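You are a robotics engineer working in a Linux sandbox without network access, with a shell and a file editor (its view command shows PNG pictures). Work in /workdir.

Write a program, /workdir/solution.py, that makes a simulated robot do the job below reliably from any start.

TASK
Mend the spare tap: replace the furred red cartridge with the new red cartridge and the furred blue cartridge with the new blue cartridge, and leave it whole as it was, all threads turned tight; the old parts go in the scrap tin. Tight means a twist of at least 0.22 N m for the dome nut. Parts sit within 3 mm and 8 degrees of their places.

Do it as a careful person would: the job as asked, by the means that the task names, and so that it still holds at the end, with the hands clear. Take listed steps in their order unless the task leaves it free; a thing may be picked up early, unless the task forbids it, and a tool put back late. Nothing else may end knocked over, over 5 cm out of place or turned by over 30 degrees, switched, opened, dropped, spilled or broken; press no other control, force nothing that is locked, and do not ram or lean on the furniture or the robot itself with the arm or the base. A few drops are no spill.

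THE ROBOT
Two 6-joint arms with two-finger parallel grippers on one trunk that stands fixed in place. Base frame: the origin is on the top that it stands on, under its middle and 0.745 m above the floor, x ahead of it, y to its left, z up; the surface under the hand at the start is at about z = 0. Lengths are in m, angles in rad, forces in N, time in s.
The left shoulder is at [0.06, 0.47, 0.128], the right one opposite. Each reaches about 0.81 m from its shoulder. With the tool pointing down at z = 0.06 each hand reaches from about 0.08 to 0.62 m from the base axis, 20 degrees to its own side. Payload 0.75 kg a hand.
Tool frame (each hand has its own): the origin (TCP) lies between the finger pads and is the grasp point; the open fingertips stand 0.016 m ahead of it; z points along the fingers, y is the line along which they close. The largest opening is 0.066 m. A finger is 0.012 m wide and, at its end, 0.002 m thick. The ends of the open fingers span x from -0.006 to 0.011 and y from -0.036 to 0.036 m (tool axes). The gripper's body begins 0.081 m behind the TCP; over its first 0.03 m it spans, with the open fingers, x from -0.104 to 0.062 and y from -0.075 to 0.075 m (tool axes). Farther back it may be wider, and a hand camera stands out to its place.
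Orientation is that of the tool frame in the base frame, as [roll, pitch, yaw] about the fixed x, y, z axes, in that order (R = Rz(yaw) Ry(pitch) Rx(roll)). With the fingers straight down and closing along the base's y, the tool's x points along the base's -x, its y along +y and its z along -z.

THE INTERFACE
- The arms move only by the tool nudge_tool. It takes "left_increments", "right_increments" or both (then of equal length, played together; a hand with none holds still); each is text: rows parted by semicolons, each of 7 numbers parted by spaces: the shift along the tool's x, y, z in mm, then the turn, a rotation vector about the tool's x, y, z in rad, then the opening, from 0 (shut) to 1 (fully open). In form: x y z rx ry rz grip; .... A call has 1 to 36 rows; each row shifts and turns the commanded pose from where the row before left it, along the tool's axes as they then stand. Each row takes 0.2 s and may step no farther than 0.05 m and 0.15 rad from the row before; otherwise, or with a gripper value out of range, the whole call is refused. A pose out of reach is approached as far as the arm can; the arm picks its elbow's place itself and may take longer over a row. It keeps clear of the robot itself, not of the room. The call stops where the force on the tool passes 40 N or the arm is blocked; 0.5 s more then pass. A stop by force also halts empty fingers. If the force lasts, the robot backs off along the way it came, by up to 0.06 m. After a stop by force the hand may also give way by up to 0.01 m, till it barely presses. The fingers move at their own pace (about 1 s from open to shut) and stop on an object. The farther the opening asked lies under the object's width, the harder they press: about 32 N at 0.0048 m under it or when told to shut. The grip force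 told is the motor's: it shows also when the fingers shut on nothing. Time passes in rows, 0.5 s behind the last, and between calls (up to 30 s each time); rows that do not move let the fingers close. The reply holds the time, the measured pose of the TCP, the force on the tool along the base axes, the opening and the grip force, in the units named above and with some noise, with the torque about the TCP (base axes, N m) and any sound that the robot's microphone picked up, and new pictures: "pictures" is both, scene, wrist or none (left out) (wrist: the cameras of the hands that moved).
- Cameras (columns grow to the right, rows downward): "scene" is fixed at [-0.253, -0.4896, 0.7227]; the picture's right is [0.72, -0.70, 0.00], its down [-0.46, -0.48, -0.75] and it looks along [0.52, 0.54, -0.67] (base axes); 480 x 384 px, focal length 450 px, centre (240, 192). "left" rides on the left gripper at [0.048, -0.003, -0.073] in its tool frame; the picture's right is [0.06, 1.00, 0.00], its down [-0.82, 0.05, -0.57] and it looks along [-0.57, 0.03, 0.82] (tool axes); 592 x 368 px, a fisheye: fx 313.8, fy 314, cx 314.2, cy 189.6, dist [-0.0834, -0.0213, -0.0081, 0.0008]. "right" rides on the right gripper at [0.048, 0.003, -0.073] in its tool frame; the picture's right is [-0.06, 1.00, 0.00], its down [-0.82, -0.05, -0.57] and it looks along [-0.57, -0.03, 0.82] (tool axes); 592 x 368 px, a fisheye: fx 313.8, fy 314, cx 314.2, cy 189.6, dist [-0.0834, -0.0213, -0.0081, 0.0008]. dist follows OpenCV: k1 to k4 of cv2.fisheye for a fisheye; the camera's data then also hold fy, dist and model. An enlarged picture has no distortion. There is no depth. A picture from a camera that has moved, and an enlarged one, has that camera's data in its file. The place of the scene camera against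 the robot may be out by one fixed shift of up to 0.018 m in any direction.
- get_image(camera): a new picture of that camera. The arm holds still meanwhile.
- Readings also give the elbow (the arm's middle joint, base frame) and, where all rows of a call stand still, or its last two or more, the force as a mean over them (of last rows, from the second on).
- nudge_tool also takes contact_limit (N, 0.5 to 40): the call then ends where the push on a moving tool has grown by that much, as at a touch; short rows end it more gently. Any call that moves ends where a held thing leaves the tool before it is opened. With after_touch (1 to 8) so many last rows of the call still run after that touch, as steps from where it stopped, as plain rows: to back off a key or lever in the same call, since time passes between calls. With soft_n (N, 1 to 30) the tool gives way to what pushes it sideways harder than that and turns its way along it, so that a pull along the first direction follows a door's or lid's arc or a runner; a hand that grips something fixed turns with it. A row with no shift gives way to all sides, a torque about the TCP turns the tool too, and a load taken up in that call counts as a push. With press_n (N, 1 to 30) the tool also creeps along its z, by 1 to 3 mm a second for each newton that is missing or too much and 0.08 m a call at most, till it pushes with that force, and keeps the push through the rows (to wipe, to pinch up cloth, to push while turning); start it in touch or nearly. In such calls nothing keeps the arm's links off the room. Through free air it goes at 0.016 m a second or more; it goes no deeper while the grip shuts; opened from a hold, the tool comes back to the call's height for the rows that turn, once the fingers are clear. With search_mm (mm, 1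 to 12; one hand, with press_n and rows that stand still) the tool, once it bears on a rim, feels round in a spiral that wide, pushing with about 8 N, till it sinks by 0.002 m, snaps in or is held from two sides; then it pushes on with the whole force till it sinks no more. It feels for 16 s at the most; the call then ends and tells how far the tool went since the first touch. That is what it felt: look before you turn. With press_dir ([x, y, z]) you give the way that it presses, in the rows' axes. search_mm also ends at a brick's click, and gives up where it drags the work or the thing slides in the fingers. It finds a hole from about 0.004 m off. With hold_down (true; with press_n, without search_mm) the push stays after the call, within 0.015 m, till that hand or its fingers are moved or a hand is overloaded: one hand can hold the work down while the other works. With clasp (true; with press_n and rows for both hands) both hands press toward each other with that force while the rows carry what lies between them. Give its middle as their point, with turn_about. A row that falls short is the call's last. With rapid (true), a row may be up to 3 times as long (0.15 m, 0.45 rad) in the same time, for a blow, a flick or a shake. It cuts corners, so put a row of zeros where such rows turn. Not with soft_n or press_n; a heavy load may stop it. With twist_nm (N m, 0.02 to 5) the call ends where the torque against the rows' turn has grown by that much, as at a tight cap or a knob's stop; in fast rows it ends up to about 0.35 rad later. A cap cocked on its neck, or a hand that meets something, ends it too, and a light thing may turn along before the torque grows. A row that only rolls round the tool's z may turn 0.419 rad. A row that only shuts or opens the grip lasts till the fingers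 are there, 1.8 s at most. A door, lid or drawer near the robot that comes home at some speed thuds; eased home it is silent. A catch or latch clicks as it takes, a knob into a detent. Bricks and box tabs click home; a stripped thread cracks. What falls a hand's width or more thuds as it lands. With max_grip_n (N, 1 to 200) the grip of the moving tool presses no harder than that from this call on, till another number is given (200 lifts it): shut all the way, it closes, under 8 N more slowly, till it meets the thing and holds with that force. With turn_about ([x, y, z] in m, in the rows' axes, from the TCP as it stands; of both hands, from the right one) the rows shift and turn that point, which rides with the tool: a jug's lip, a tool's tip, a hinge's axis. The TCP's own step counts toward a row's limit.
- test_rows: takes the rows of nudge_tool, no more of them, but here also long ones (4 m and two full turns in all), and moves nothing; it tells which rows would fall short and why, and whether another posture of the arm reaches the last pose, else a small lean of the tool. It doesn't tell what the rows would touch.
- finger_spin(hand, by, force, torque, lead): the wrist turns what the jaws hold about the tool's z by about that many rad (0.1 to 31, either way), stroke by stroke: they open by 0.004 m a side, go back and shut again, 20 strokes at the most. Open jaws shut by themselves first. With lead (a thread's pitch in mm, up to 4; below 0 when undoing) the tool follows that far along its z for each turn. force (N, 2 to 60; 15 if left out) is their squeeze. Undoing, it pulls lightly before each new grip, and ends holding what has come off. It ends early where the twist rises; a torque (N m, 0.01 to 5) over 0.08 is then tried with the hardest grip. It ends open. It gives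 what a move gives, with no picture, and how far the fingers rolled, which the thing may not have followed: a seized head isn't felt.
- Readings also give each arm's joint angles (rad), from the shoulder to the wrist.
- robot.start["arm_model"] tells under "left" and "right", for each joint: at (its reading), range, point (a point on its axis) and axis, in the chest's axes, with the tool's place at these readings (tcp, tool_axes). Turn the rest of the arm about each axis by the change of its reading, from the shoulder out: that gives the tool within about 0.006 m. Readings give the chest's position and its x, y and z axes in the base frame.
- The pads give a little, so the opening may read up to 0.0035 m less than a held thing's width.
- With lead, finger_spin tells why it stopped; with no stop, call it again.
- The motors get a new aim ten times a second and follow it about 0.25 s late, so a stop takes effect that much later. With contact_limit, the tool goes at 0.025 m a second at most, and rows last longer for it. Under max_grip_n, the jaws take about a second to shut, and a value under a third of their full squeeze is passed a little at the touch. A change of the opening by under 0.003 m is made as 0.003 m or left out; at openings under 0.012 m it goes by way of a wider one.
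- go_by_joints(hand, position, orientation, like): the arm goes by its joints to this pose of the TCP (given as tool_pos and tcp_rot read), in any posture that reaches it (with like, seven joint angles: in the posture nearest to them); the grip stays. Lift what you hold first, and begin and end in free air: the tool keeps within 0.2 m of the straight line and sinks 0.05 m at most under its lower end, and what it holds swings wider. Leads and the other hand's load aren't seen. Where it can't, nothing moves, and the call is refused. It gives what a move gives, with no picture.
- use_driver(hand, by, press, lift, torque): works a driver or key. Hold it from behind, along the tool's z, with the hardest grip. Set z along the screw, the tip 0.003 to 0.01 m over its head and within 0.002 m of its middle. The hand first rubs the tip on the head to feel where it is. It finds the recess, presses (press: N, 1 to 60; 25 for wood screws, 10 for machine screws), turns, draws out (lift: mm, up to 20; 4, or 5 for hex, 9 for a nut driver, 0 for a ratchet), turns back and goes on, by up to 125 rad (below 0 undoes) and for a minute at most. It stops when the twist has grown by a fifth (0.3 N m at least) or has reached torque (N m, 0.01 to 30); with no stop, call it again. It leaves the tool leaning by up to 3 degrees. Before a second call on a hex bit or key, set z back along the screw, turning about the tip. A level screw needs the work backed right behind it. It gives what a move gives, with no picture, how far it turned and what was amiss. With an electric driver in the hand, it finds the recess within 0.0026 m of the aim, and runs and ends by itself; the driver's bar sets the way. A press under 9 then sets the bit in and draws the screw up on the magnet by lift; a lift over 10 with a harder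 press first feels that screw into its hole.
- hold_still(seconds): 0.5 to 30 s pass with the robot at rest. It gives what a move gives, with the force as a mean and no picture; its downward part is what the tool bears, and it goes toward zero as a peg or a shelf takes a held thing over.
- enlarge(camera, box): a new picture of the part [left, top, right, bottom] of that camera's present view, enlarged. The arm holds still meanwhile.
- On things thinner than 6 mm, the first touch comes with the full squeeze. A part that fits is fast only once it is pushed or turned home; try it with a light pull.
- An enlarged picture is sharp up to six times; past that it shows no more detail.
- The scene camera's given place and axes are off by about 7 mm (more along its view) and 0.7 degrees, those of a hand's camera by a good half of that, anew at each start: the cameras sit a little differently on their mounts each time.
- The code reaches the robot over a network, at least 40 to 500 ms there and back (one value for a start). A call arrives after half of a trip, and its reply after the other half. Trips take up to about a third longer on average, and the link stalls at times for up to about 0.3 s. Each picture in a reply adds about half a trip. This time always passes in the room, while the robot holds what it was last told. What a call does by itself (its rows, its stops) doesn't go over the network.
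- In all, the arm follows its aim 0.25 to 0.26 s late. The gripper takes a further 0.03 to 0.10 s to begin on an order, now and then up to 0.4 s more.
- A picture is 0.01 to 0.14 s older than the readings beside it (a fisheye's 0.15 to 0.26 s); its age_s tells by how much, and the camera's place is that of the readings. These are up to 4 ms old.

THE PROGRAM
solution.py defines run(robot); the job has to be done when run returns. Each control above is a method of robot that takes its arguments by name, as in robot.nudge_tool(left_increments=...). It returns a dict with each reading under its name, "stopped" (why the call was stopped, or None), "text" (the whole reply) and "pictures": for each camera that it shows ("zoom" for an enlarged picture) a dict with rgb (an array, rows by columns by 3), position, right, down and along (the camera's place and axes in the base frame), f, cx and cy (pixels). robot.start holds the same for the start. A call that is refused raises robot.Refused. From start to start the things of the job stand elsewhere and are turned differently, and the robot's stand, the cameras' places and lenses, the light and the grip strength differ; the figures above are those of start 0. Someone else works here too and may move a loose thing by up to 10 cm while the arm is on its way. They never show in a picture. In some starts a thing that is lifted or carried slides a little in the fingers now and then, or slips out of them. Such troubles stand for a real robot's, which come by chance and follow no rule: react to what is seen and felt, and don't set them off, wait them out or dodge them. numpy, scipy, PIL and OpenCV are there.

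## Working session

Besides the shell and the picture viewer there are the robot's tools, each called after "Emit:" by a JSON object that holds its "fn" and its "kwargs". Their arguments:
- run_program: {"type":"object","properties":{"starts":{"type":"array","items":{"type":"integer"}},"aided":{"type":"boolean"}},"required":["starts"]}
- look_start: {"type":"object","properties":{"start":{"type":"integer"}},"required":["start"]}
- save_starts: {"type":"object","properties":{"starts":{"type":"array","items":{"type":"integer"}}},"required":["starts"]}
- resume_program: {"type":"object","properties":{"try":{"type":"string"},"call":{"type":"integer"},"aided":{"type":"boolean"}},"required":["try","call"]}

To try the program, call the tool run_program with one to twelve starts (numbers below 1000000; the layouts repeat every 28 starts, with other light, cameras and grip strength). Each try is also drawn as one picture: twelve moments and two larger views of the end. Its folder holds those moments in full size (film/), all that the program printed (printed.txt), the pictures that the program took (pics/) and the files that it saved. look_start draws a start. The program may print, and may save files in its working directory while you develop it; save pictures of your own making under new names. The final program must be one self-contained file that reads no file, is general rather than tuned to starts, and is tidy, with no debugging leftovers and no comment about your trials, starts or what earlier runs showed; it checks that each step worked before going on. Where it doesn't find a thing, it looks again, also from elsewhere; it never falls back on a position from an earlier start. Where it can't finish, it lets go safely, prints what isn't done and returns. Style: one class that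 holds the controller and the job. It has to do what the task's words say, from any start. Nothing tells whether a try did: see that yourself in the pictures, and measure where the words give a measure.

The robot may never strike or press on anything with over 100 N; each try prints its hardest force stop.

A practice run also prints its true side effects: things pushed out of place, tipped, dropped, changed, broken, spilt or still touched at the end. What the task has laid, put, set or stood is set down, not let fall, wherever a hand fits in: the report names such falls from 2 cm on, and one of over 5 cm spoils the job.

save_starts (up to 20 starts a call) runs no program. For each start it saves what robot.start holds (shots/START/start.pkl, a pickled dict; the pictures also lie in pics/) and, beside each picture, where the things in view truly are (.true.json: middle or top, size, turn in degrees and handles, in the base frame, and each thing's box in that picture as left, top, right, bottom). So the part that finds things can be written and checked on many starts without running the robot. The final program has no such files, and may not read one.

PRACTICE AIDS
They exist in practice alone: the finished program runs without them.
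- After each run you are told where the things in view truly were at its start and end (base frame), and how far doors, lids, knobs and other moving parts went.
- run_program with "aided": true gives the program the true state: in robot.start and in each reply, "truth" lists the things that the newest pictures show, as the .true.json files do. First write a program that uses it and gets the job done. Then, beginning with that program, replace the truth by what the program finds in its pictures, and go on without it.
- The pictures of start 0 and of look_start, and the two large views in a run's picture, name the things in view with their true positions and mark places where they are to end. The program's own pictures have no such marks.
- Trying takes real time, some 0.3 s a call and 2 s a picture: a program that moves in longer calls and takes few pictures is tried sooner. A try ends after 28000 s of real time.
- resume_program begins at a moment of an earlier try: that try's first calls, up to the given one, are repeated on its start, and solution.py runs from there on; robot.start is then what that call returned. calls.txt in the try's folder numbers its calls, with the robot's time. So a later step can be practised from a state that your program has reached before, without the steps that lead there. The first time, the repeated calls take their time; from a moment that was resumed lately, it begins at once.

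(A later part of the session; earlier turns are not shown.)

Emit:
{"fn": "run_program", "kwargs": {"starts": [58,65,71,47,48,51,52,39,41]}}

```text
start 58: the program ran to its end; ended at 1799 s after 920 calls; force stops 1, the hardest at 40 N; side effects: none; picture: runs/031_start58/film.png
truly, at the start (base frame, m): new red cartridge middle [0.171, -0.198, 0.04], turned 7.0 degrees; new blue cartridge middle [0.414, -0.258, 0.014], turned -91.0 degrees; dome nut middle [0.26, 0.09, 0.086], turned -90.0 degrees; hot tap head middle [0.26, 0.09, 0.123], turned -90.0 degrees; dome nut middle [0.26, -0.09, 0.086], turned -90.0 degrees; cold tap head middle [0.26, -0.09, 0.123], turned -90.0 degrees; scrap top [0.26, 0.228, 0.013], turned -90.0 degrees; spare tap middle [0.219, 0.0, 0.079], turned -90.0 degrees; spare tap leaflet middle [0.529, 0.111, 0.133], turned -95.0 degrees; scrap tin middle [0.26, 0.228, 0.021], turned -90.0 degrees; green work board middle [0.23, 0.0, 0.005], turned -90.0 degrees
truly, at the end (base frame, m): new red cartridge middle [0.258, 0.089, 0.094], turned -90.0 degrees; new blue cartridge middle [0.258, -0.09, 0.094], turned -90.0 degrees; dome nut middle [0.26, 0.09, 0.086], turned 48.0 degrees; hot tap head middle [0.26, 0.09, 0.123], turned -90.0 degrees; dome nut middle [0.26, -0.09, 0.086], turned -126.0 degrees; cold tap head middle [0.26, -0.09, 0.123], turned -90.0 degrees; furred blue cartridge middle [0.221, 0.245, 0.044], turned -90.0 degrees; scrap top [0.261, 0.227, 0.013], turned -90.0 degrees; scrap tin middle [0.261, 0.227, 0.021], turned -90.0 degrees; spare tap middle [0.219, 0.0, 0.079], turned -90.0 degrees; spare tap leaflet middle [0.529, 0.111, 0.133], turned -95.0 degrees; green work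 board middle [0.23, 0.0, 0.005], turned -90.0 degrees

start 65: the program ran to its end; ended at 1969 s after 950 calls; force stops 2, the hardest at 40 N; side effects: none; picture: runs/031_start65/film.png
truly, at the start (base frame, m): new red cartridge middle [0.213, -0.202, 0.04], turned -11.0 degrees; new blue cartridge middle [0.488, -0.178, 0.011], turned 77.0 degrees; dome nut middle [0.31, 0.09, 0.086], turned -90.0 degrees; hot tap head middle [0.31, 0.09, 0.123], turned -90.0 degrees; dome nut middle [0.31, -0.09, 0.086], turned -90.0 degrees; cold tap head middle [0.31, -0.09, 0.123], turned -90.0 degrees; scrap top [0.31, 0.228, 0.013], turned -90.0 degrees; spare tap middle [0.269, 0.0, 0.079], turned -90.0 degrees; scrap tin middle [0.31, 0.228, 0.021], turned -90.0 degrees; green work board middle [0.28, 0.0, 0.005], turned -90.0 degrees; spare tap leaflet middle [0.582, 0.048, 0.133], turned -92.0 degrees
truly, at the end (base frame, m): new blue cartridge middle [0.308, -0.091, 0.094], turned -91.0 degrees; dome nut middle [0.31, 0.089, 0.086], turned 56.0 degrees; hot tap head middle [0.31, 0.089, 0.123], turned -90.0 degrees; dome nut middle [0.31, -0.091, 0.086], turned 49.0 degrees; cold tap head middle [0.31, -0.091, 0.123], turned -91.0 degrees; furred red cartridge middle [0.345, 0.241, 0.044], turned 0.0 degrees; furred blue cartridge middle [0.271, 0.241, 0.044], turned -90.0 degrees; scrap tin middle [0.311, 0.227, 0.021], turned -90.0 degrees; spare tap middle [0.269, 0.0, 0.079], turned -90.0 degrees; green work board middle [0.28, 0.0, 0.005], turned -90.0 degrees; spare tap leaflet middle [0.584, 0.049, 0.133], turned -92.0 degrees

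start 71: the program ran to its end; ended at 1872 s after 1043 calls; force stops 2, the hardest at 40 N; side effects: none; picture: runs/031_start71/film.png
truly, at the start (base frame, m): new red cartridge middle [0.163, -0.277, 0.04], turned 40.0 degrees; new blue cartridge middle [0.452, -0.219, 0.011], turned 93.0 degrees; dome nut middle [0.31, 0.04, 0.086], turned -90.0 degrees; hot tap head middle [0.31, 0.04, 0.123], turned -90.0 degrees; dome nut middle [0.31, -0.14, 0.086], turned -90.0 degrees; cold tap head middle [0.31, -0.14, 0.123], turned -90.0 degrees; scrap top [0.31, 0.178, 0.013], turned -90.0 degrees; spare tap middle [0.269, -0.05, 0.079], turned -90.0 degrees; scrap tin middle [0.31, 0.178, 0.021], turned -90.0 degrees; green work board middle [0.28, -0.05, 0.005], turned -90.0 degrees; spare tap leaflet middle [0.58, -0.068, 0.133], turned -91.0 degrees
truly, at the end (base frame, m): new blue cartridge middle [0.309, -0.141, 0.094], turned -90.0 degrees; dome nut middle [0.311, 0.039, 0.086], turned 43.0 degrees; hot tap head middle [0.311, 0.039, 0.123], turned -89.0 degrees; dome nut middle [0.31, -0.141, 0.086], turned -138.0 degrees; cold tap head middle [0.31, -0.141, 0.123], turned -90.0 degrees; furred red cartridge middle [0.311, 0.188, 0.044], turned 0.0 degrees; furred blue cartridge middle [0.273, 0.194, 0.044], turned -91.0 degrees; scrap top [0.311, 0.177, 0.013], turned -90.0 degrees; scrap tin middle [0.311, 0.177, 0.021], turned -90.0 degrees; spare tap middle [0.269, -0.051, 0.079], turned -90.0 degrees; green work board middle [0.28, -0.05, 0.005], turned -90.0 degrees
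trouble at 459 11 fitting the hot tap head the hot tap head does not slide down its spindle

start 47: the program ran to its end; ended at 1981 s after 978 calls; force stops 1, the hardest at 40 N; side effects: none; picture: runs/031_start47/film.png
truly, at the start (base frame, m): new red cartridge middle [0.285, -0.229, 0.04], turned -49.0 degrees; new blue cartridge middle [0.51, -0.134, 0.014], turned -87.0 degrees; dome nut middle [0.36, 0.04, 0.086], turned -90.0 degrees; hot tap head middle [0.36, 0.04, 0.123], turned -90.0 degrees; dome nut middle [0.36, -0.14, 0.086], turned -90.0 degrees; cold tap head middle [0.36, -0.14, 0.123], turned -90.0 degrees; scrap top [0.36, 0.178, 0.013], turned -90.0 degrees; spare tap middle [0.319, -0.05, 0.079], turned -90.0 degrees; green work board middle [0.33, -0.05, 0.005], turned -90.0 degrees; scrap tin middle [0.36, 0.178, 0.021], turned -90.0 degrees; spare tap leaflet middle [0.634, -0.003, 0.133], turned -89.0 degrees
truly, at the end (base frame, m): new red cartridge middle [0.358, 0.04, 0.094], turned -91.0 degrees; new blue cartridge middle [0.358, -0.141, 0.094], turned -91.0 degrees; dome nut middle [0.361, 0.04, 0.086], turned -11.0 degrees; hot tap head middle [0.361, 0.04, 0.123], turned -91.0 degrees; dome nut middle [0.36, -0.14, 0.086], turned 52.0 degrees; cold tap head middle [0.36, -0.14, 0.123], turned -90.0 degrees; furred red cartridge middle [0.364, 0.187, 0.044], turned 0.0 degrees; furred blue cartridge middle [0.326, 0.192, 0.044], turned 0.0 degrees; scrap top [0.361, 0.178, 0.013], turned -90.0 degrees; scrap tin middle [0.361, 0.178, 0.021], turned -90.0 degrees; spare tap middle [0.319, -0.05, 0.079], turned -90.0 degrees; green work board middle [0.33, -0.05, 0.005], turned -90.0 degrees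; spare tap leaflet middle [0.634, -0.003, 0.133], turned -89.0 degrees
trouble at 444 11 fitting the hot tap head the hot tap head does not slide down its spindle

start 48: the program ran to its end; ended at 2000 s after 977 calls; force stops 2, the hardest at 40 N; side effects: none; picture: runs/031_start48/film.png
truly, at the start (base frame, m): new red cartridge middle [0.115, -0.261, 0.04], turned -77.0 degrees; new blue cartridge middle [0.401, -0.035, 0.014], turned 116.0 degrees; dome nut middle [0.26, 0.04, 0.086], turned -90.0 degrees; hot tap head middle [0.26, 0.04, 0.123], turned -90.0 degrees; dome nut middle [0.26, -0.14, 0.086], turned -90.0 degrees; cold tap head middle [0.26, -0.14, 0.123], turned -90.0 degrees; scrap top [0.26, 0.178, 0.013], turned -90.0 degrees; spare tap middle [0.219, -0.05, 0.079], turned -90.0 degrees; scrap tin middle [0.26, 0.178, 0.021], turned -90.0 degrees; green work board middle [0.23, -0.05, 0.005], turned -90.0 degrees; spare tap leaflet middle [0.527, -0.067, 0.133], turned -85.0 degrees
truly, at the end (base frame, m): new red cartridge middle [0.259, 0.038, 0.094], turned -90.0 degrees; new blue cartridge middle [0.258, -0.142, 0.094], turned -91.0 degrees; dome nut middle [0.261, 0.038, 0.086], turned 14.0 degrees; hot tap head middle [0.261, 0.038, 0.123], turned -90.0 degrees; dome nut middle [0.26, -0.142, 0.086], turned 43.0 degrees; cold tap head middle [0.26, -0.142, 0.123], turned -90.0 degrees; furred red cartridge middle [0.259, 0.193, 0.044], turned 1.0 degrees; furred blue cartridge middle [0.302, 0.189, 0.044], turned 91.0 degrees; scrap top [0.26, 0.177, 0.013], turned -90.0 degrees; scrap tin middle [0.26, 0.177, 0.021], turned -90.0 degrees; spare tap middle [0.219, -0.052, 0.079], turned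 -90.0 degrees; green work board middle [0.23, -0.051, 0.005], turned -90.0 degrees
trouble at 234 6 taking off the hot dome nut the hot dome nut did not come down on its spot
trouble at 328 10 fitting the hot dome nut the hot dome nut is not where it was

start 51: the program ran to its end; ended at 2043 s after 1008 calls; force stops 0; side effects: none; picture: runs/031_start51/film.png
truly, at the start (base frame, m): new red cartridge middle [0.233, -0.246, 0.04], turned 20.0 degrees; new blue cartridge middle [0.469, -0.157, 0.02], turned 91.0 degrees; dome nut middle [0.31, 0.09, 0.086], turned -90.0 degrees; hot tap head middle [0.31, 0.09, 0.123], turned -90.0 degrees; dome nut middle [0.31, -0.09, 0.086], turned -90.0 degrees; cold tap head middle [0.31, -0.09, 0.123], turned -90.0 degrees; scrap top [0.31, 0.228, 0.013], turned -90.0 degrees; spare tap middle [0.269, 0.0, 0.079], turned -90.0 degrees; scrap tin middle [0.31, 0.228, 0.021], turned -90.0 degrees; green work board middle [0.28, 0.0, 0.005], turned -90.0 degrees; spare tap leaflet middle [0.581, -0.017, 0.133], turned -89.0 degrees
truly, at the end (base frame, m): new red cartridge middle [0.308, 0.09, 0.094], turned -90.0 degrees; new blue cartridge middle [0.308, -0.09, 0.094], turned -90.0 degrees; dome nut middle [0.31, 0.09, 0.086], turned 56.0 degrees; hot tap head middle [0.31, 0.09, 0.123], turned -90.0 degrees; dome nut middle [0.31, -0.09, 0.086], turned 41.0 degrees; cold tap head middle [0.31, -0.09, 0.123], turned -90.0 degrees; furred red cartridge middle [0.311, 0.243, 0.044], turned 0.0 degrees; furred blue cartridge middle [0.273, 0.243, 0.044], turned -90.0 degrees; scrap top [0.311, 0.228, 0.013], turned -90.0 degrees; scrap tin middle [0.311, 0.228, 0.021], turned -90.0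 degrees; spare tap middle [0.269, 0.0, 0.079], turned -90.0 degrees; green work board middle [0.28, 0.0, 0.005], turned -90.0 degrees

start 52: the program ran to its end; ended at 1792 s after 945 calls; force stops 3, the hardest at 40 N; side effects: none; picture: runs/031_start52/film.png
truly, at the start (base frame, m): new red cartridge middle [0.122, -0.239, 0.04], turned -46.0 degrees; new blue cartridge middle [0.409, -0.124, 0.014], turned -92.0 degrees; dome nut middle [0.26, 0.04, 0.086], turned -90.0 degrees; hot tap head middle [0.26, 0.04, 0.123], turned -90.0 degrees; dome nut middle [0.26, -0.14, 0.086], turned -90.0 degrees; cold tap head middle [0.26, -0.14, 0.123], turned -90.0 degrees; scrap top [0.26, 0.178, 0.013], turned -90.0 degrees; spare tap middle [0.219, -0.05, 0.079], turned -90.0 degrees; green work board middle [0.23, -0.05, 0.005], turned -90.0 degrees; scrap tin middle [0.26, 0.178, 0.021], turned -90.0 degrees; spare tap leaflet middle [0.533, -0.048, 0.133], turned -86.0 degrees
truly, at the end (base frame, m): new red cartridge middle [0.258, 0.041, 0.094], turned -90.0 degrees; new blue cartridge middle [0.258, -0.139, 0.094], turned -90.0 degrees; dome nut middle [0.26, 0.041, 0.086], turned 46.0 degrees; hot tap head middle [0.26, 0.041, 0.123], turned -90.0 degrees; dome nut middle [0.26, -0.139, 0.086], turned 51.0 degrees; cold tap head middle [0.26, -0.139, 0.123], turned -90.0 degrees; furred red cartridge middle [0.261, 0.193, 0.044], turned 0.0 degrees; furred blue cartridge middle [0.221, 0.196, 0.044], turned -91.0 degrees; scrap tin middle [0.26, 0.178, 0.021], turned -90.0 degrees; spare tap middle [0.219, -0.049, 0.079], turned -90.0 degrees; green work board middle [0.23, -0.05, 0.005], turned -90.0 degrees

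start 39: the program ran to its end; ended at 1691 s after 931 calls; force stops 0; side effects: none; picture: runs/031_start39/film.png
truly, at the start (base frame, m): new red cartridge middle [0.214, -0.225, 0.04], turned 142.0 degrees; new blue cartridge middle [0.368, -0.256, 0.04], turned -166.0 degrees; dome nut middle [0.31, 0.09, 0.086], turned -90.0 degrees; hot tap head middle [0.31, 0.09, 0.123], turned -90.0 degrees; dome nut middle [0.31, -0.09, 0.086], turned -90.0 degrees; cold tap head middle [0.31, -0.09, 0.123], turned -90.0 degrees; scrap top [0.31, 0.228, 0.013], turned -90.0 degrees; spare tap middle [0.269, 0.0, 0.079], turned -90.0 degrees; green work board middle [0.28, 0.0, 0.005], turned -90.0 degrees; scrap tin middle [0.31, 0.228, 0.021], turned -90.0 degrees; spare tap leaflet middle [0.568, -0.056, 0.133], turned -81.0 degrees
truly, at the end (base frame, m): new blue cartridge middle [0.308, -0.09, 0.094], turned -90.0 degrees; dome nut middle [0.31, 0.09, 0.086], turned -130.0 degrees; hot tap head middle [0.31, 0.09, 0.123], turned -90.0 degrees; dome nut middle [0.31, -0.09, 0.086], turned -14.0 degrees; cold tap head middle [0.31, -0.09, 0.123], turned -90.0 degrees; furred red cartridge middle [0.311, 0.244, 0.044], turned 0.0 degrees; furred blue cartridge middle [0.273, 0.246, 0.044], turned -89.0 degrees; scrap tin middle [0.311, 0.227, 0.021], turned -90.0 degrees; spare tap middle [0.268, 0.0, 0.079], turned -90.0 degrees; green work board middle [0.28, 0.0, 0.005], turned -90.0 degrees; spare tap leaflet middle [0.568, -0.056, 0.133], turned -81.0 degrees
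trouble at 14 1 calibrating the left arm the left camera's pictures do not fit the tap
trouble at 319 10 fitting the hot dome nut the hot dome nut is not where it was

start 41: the program ran to its end; ended at 1660 s after 899 calls; force stops 4, the hardest at 42 N; side effects: none; picture: runs/031_start41/film.png
truly, at the start (base frame, m): new red cartridge middle [0.179, -0.192, 0.04], turned 17.0 degrees; new blue cartridge middle [0.263, -0.177, 0.04], turned -136.0 degrees; dome nut middle [0.26, 0.09, 0.086], turned -90.0 degrees; hot tap head middle [0.26, 0.09, 0.123], turned -90.0 degrees; dome nut middle [0.26, -0.09, 0.086], turned -90.0 degrees; cold tap head middle [0.26, -0.09, 0.123], turned -90.0 degrees; scrap top [0.26, 0.228, 0.013], turned -90.0 degrees; scrap tin middle [0.26, 0.228, 0.021], turned -90.0 degrees; spare tap middle [0.219, 0.0, 0.079], turned -90.0 degrees; spare tap leaflet middle [0.509, -0.026, 0.133], turned -88.0 degrees; green work board middle [0.23, 0.0, 0.005], turned -90.0 degrees
truly, at the end (base frame, m): new red cartridge middle [0.257, 0.09, 0.094], turned -88.0 degrees; new blue cartridge middle [0.257, -0.089, 0.094], turned -90.0 degrees; dome nut middle [0.259, 0.09, 0.086], turned -134.0 degrees; hot tap head middle [0.259, 0.09, 0.123], turned -87.0 degrees; dome nut middle [0.259, -0.09, 0.086], turned -7.0 degrees; cold tap head middle [0.259, -0.09, 0.123], turned -90.0 degrees; furred red cartridge middle [0.263, 0.236, 0.044], turned 0.0 degrees; furred blue cartridge middle [0.233, 0.268, 0.025], turned 106.0 degrees; scrap top [0.259, 0.227, 0.013], turned -90.0 degrees; scrap tin middle [0.259, 0.227, 0.021], turned -90.0 degrees; spare tap middle [0.217, 0.0, 0.079], turned -90.0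 degrees; green work board middle [0.229, 0.0, 0.005], turned -90.0 degrees; spare tap leaflet middle [0.509, -0.026, 0.133], turned -88.0 degrees
```

```bash
cd /workdir; awk '/===== 16 /,/===== 17 /' runs/031_start41/log.txt | cut -c1-330; grep -n "stopped" runs/031_start41/log.txt | grep -v torque | cut -c1-100
```

```text
[634 t=1193] ===== 16 scrapping the furred blue cartridge cpu 44
[634 t=1193] put_down right furred blue cartridge [-117.5  -88.     9. ] yaw=-90.1 z=[ 0.   0.  57.3]
[637 t=1200]   in hand [ 0. -0. 58.] yaw=0.1 z=[ -0.    0.  -57.3] -> [-0.2 -0.  57.8] yaw=0.0 z=[ -0.5   0.  -57.3]
[637 t=1200]   seen hand 19 furred blue cartridge mid [-116.2  -94.4   77.6] [-115.8  -93.    46.8] yaw=-89.7 z=[-0.9  1.2 57.3] agree [0.25]
[639 t=1203]   settle 1 calls miss 2.12
[645 t=1212]   drive [-115.5  -88.    72.7] to [-117.5  -88.7   54.8] 0:70.4(1.2,-1) 0:66.6(0.5,7) 0:66.3(0.6,15) 2:66.3(0.7,16) 4:66.2(0.7,19)
[645 t=1212]   short 11.4 r p=[-117.7  -87.9   66.2] e=[-0.3 -1.  90. ] F=[ 0.   4.1 12.9] Mz=-0.06 gap=6.7 gf=33.0
[647 t=1216]   put [-117.4  -86.7    9. ] yaw=-90.0 z=[-0.  -0.  57.3]
[647 t=1216] take left furred blue cartridge [-117.4  -86.7   68.2] yaw=90.0 z=[  0.    0.  -57.3]
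[652 t=1228]   moved by [-0.2 -1.1 -0. ]
[652 t=1228]   seen take 20 furred blue cartridge mid [-117.6  -89.8   39.9] [-117.6  -87.8    9. ] yaw=-90.0 z=[-0.  -0.  57.3] agree [0.5]
[659 t=1239]   shut     l p=[-118.1  -88.1   68.5] e=[  0.2  -0.3 -89.9] F=[  4.  -26.8   0.6] Mz=-0.03 gap=6.7 gf=33.4
[666 t=1250] flat [ -0.4 226.6   0. ] yaw=-0.7 z=[ 0.   0.  57.3] 0.72
[666 t=1250] put_down left furred blue cartridge [-35.2 242.1  13. ] yaw=180.0 z=[ 0.   0.  57.3]
[669 t=1258]   in hand [ 0.7 -0.  59.5] yaw=180.0 z=[ -0.    0.  -57.3] -> [-14.4  -0.1  59.1] yaw=-179.6 z=[ 13.9   0.  -55.6]
[669 t=1258]   seen hand 21 furred blue cartridge mid [-47.  242.1  82.9] [-52.9 242.1  52.5] yaw=179.9 z=[14.6  0.  55.4] agree [-0.06]
[678 t=1273]   drive [-34.2 242.   85.6] to [-35.6 242.1  61.8] 0:80.8(0.9,4) 0:77.0(1.1,6) 0:72.3(1.0,6) 0:69.8(0.9,12) 0:69.7(1.4,12) 2:69.0(2.1,13) 4:68.9(2.0,18)
[678 t=1273]   short 7.1 l p=[-34.2 240.6  68.9] e=[   0.6   14.6 -179.8] F=[ 3.3 -3.1  9.4] Mz=0.04 gap=6.7 gf=33.0
[680 t=1276]   put [-33.2 240.1  13. ] yaw=179.6 z=[-0.   0.  57.3]
[680 t=1276] ===== 17 fitting the new blue cartridge cpu 48
111:        | call 458 stopped in row 3 (left hand): the force on the tool passed its limit a None
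114:        | call 461 heard: snap stopped in row 4 (left hand): the force on the tool passed its li
228:        | call 882 stopped in row 4 (right hand): the force on the tool passed its limit  None
231:        | call 885 heard: snap stopped in row 4 (right hand): the force on the tool passed its l
```

```bash
cd /workdir && for s in 71 47; do awk '/===== 11 /,/===== 12 /' runs/031_start$s/log.txt | grep -v "press -\|tap moved\|moved by" | cut -c1-620 | head -14; echo; done
```

```text
[406 t=764] ===== 11 fitting the hot tap head cpu 32
[406 t=764] take left hot tap head [-139.4  268.    28.5] yaw=-0.1 z=[  0.   -0.  -57.3]
[410 t=770]   seen take 11 hot tap head mid [-140.9  270.7   25. ] [-140.9  270.7    9. ] yaw=0.1 z=[-0.   0.  57.3] agree [0.65]
[418 t=782]   shut     l p=[-141.9  270.8   29.7] e=[  -0.2   -0.2 -179.9] F=[ 1.8 -7.3 -1.1] Mz=-0.04 gap=54.0 gf=32.9
[424 t=789]   in hand [ 1.1 -0.  20.7] yaw=-0.0 z=[ -0.    0.  -57.3] -> [ 1.8  0.  20.6] yaw=-0.0 z=[ -0.   -0.  -57.3]
[424 t=789]   seen hand 12 hot tap head mid [  1.3  89.9 172.1] [  1.3  89.9 156.1] yaw=0.1 z=[-0.   0.  57.3] agree [0.38]
[438 t=809]   drive [ -1.6  89.4 152.6] to [ -1.8  90.  142.6] 0:147.5(1.7,4) 0:145.9(0.8,-3) 0:143.4(0.6,5) 0:143.4(0.5,-6) 2:141.4(0.9,6)
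[438 t=809]   short -1.3 l p=[ -2.   90.9 141.4] e=[  -0.1   -0.1 -179.9] F=[ 2.7 -6.   6.1] Mz=0.05 gap=53.5 gf=30.8
[459 t=840]   drive [ -4.8  89.9 177.9] to [ -4.6  90.  156.5] 0:171.1(2.6,4) 0:169.5(1.9,6) 0:169.0(1.0,14) 2:167.0(1.9,12) 2:166.4(1.3,14) 4:166.4(1.3,16) 6:166.1(1.3,16) 8:163.9(2.5,23) 8:163.8(2.5,20) 11:162.9(2.7,22) 14:161.4(2.9,30) 14:161.1(2.9,19) 17:160.9(3.0,21) 21:160.7(2.9,31)
[459 t=840]   short 4.2 l p=[ -5.6  92.7 160.9] e=[  0.2   0.3 179.9] F=[ 11.1 -16.8  13.9] Mz=-0.01 gap=0.0 gf=24.0
[459 t=840] TROUBLE the hot tap head does not slide down its spindle
[459 t=840] recover
[476 t=867]   shut     l p=[ -1.5  89.3 125.7] e=[-0.2  0.1 -0.4] F=[-4.9  5.4 -0.2] Mz=-0.01 gap=52.1 gf=32.6
[486 t=882]   drive [ -1.5  89.3 125.7] to [  0.   90.  152.5] 0:126.3(1.5,-23) 2:128.6(1.5,-16) 2:128.7(1.4,-16) 4:130.5(1.5,-16) 4:130.5(1.5,-17) 6:135.0(0.8,-16) 4:135.1(0.8,-17) 6:145.8(2.3,-4) 4:153.4(1.4,-8)

[394 t=833] ===== 11 fitting the hot tap head cpu 34
[394 t=833] take left hot tap head [-139.5  269.8   28.5] yaw=-0.3 z=[  0.   -0.  -57.3]
[398 t=840]   seen take 11 hot tap head mid [-140.5  270.5   25. ] [-140.5  270.5    9. ] yaw=-0.6 z=[-0.   0.  57.3] agree [0.69]
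[405 t=852]   shut     l p=[-140.5  270.7   27.3] e=[ -0.1  -0.2 179.2] F=[-3.6  7.8  2.8] Mz=0.0 gap=53.2 gf=29.9
[411 t=860]   in hand [ 0.1 -0.  18.3] yaw=-0.0 z=[ -0.    0.  -57.3] -> [ 2.1  0.2 14.3] yaw=-0.0 z=[ -0.   -0.  -57.3]
[411 t=860]   seen hand 12 hot tap head mid [  2.2  87.2 177.5] [  2.2  87.1 161.5] yaw=0.2 z=[-0.1  0.4 57.3] agree [0.37]
[423 t=882]   drive [ -2.4  90.2 147.4] to [ -2.1  90.2 136.3] 0:145.5(0.9,-6) 0:144.0(0.6,2) 0:141.4(0.7,3) 0:140.6(0.1,3) 0:139.8(0.8,4) 0:139.8(0.8,3) 2:139.9(0.6,6) 4:139.9(0.6,8)
[423 t=882]   short 3.5 l p=[ -1.7  90.7 140. ] e=[  -0.1   -0.1 -179.9] F=[-4.   5.9 -0.4] Mz=-0.02 gap=52.9 gf=28.4
[444 t=918]   drive [ -4.5  89.5 177.3] to [ -4.6  90.  156.5] 0:173.7(0.7,7) 0:168.9(0.4,-3) 0:166.3(1.9,15) 0:165.4(1.8,11) 2:165.4(1.6,12) 4:165.1(1.4,20) 6:165.1(2.1,6) 8:164.9(2.2,9) 11:164.6(2.5,15) 14:163.8(2.9,25) 17:163.2(2.5,21) 21:159.1(1.5,17) 21:158.8(1.4,34)
[444 t=918]   short 2.3 l p=[ -3.7  91.2 159.1] e=[  0.2   0.5 179.8] F=[-2.4  4.5  4.3] Mz=-0.08 gap=0.0 gf=23.5
[444 t=918] TROUBLE the hot tap head does not slide down its spindle
[444 t=918] recover
[457 t=942]   shut     l p=[  0.6  90.4 125.7] e=[0.1 0.2 0.2] F=[-4.9  8.5  0.2] Mz=-0.04 gap=52.6 gf=30.3
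[470 t=965]   drive [  0.6  90.4 125.7] to [  0.   90.  152.5] 0:126.0(0.7,-5) 2:126.0(0.7,-2) 4:126.2(0.7,-9) 6:126.8(0.6,-21) 8:129.1(0.8,-22) 8:129.9(0.8,-22) 11:130.3(0.8,-14) 14:130.6(0.9,-21) 17:134.6(1.3,-20) 15:136.4(1.3,-19) 15:136.5(1.3,-13) 18:167.0(1.7,-7)
```

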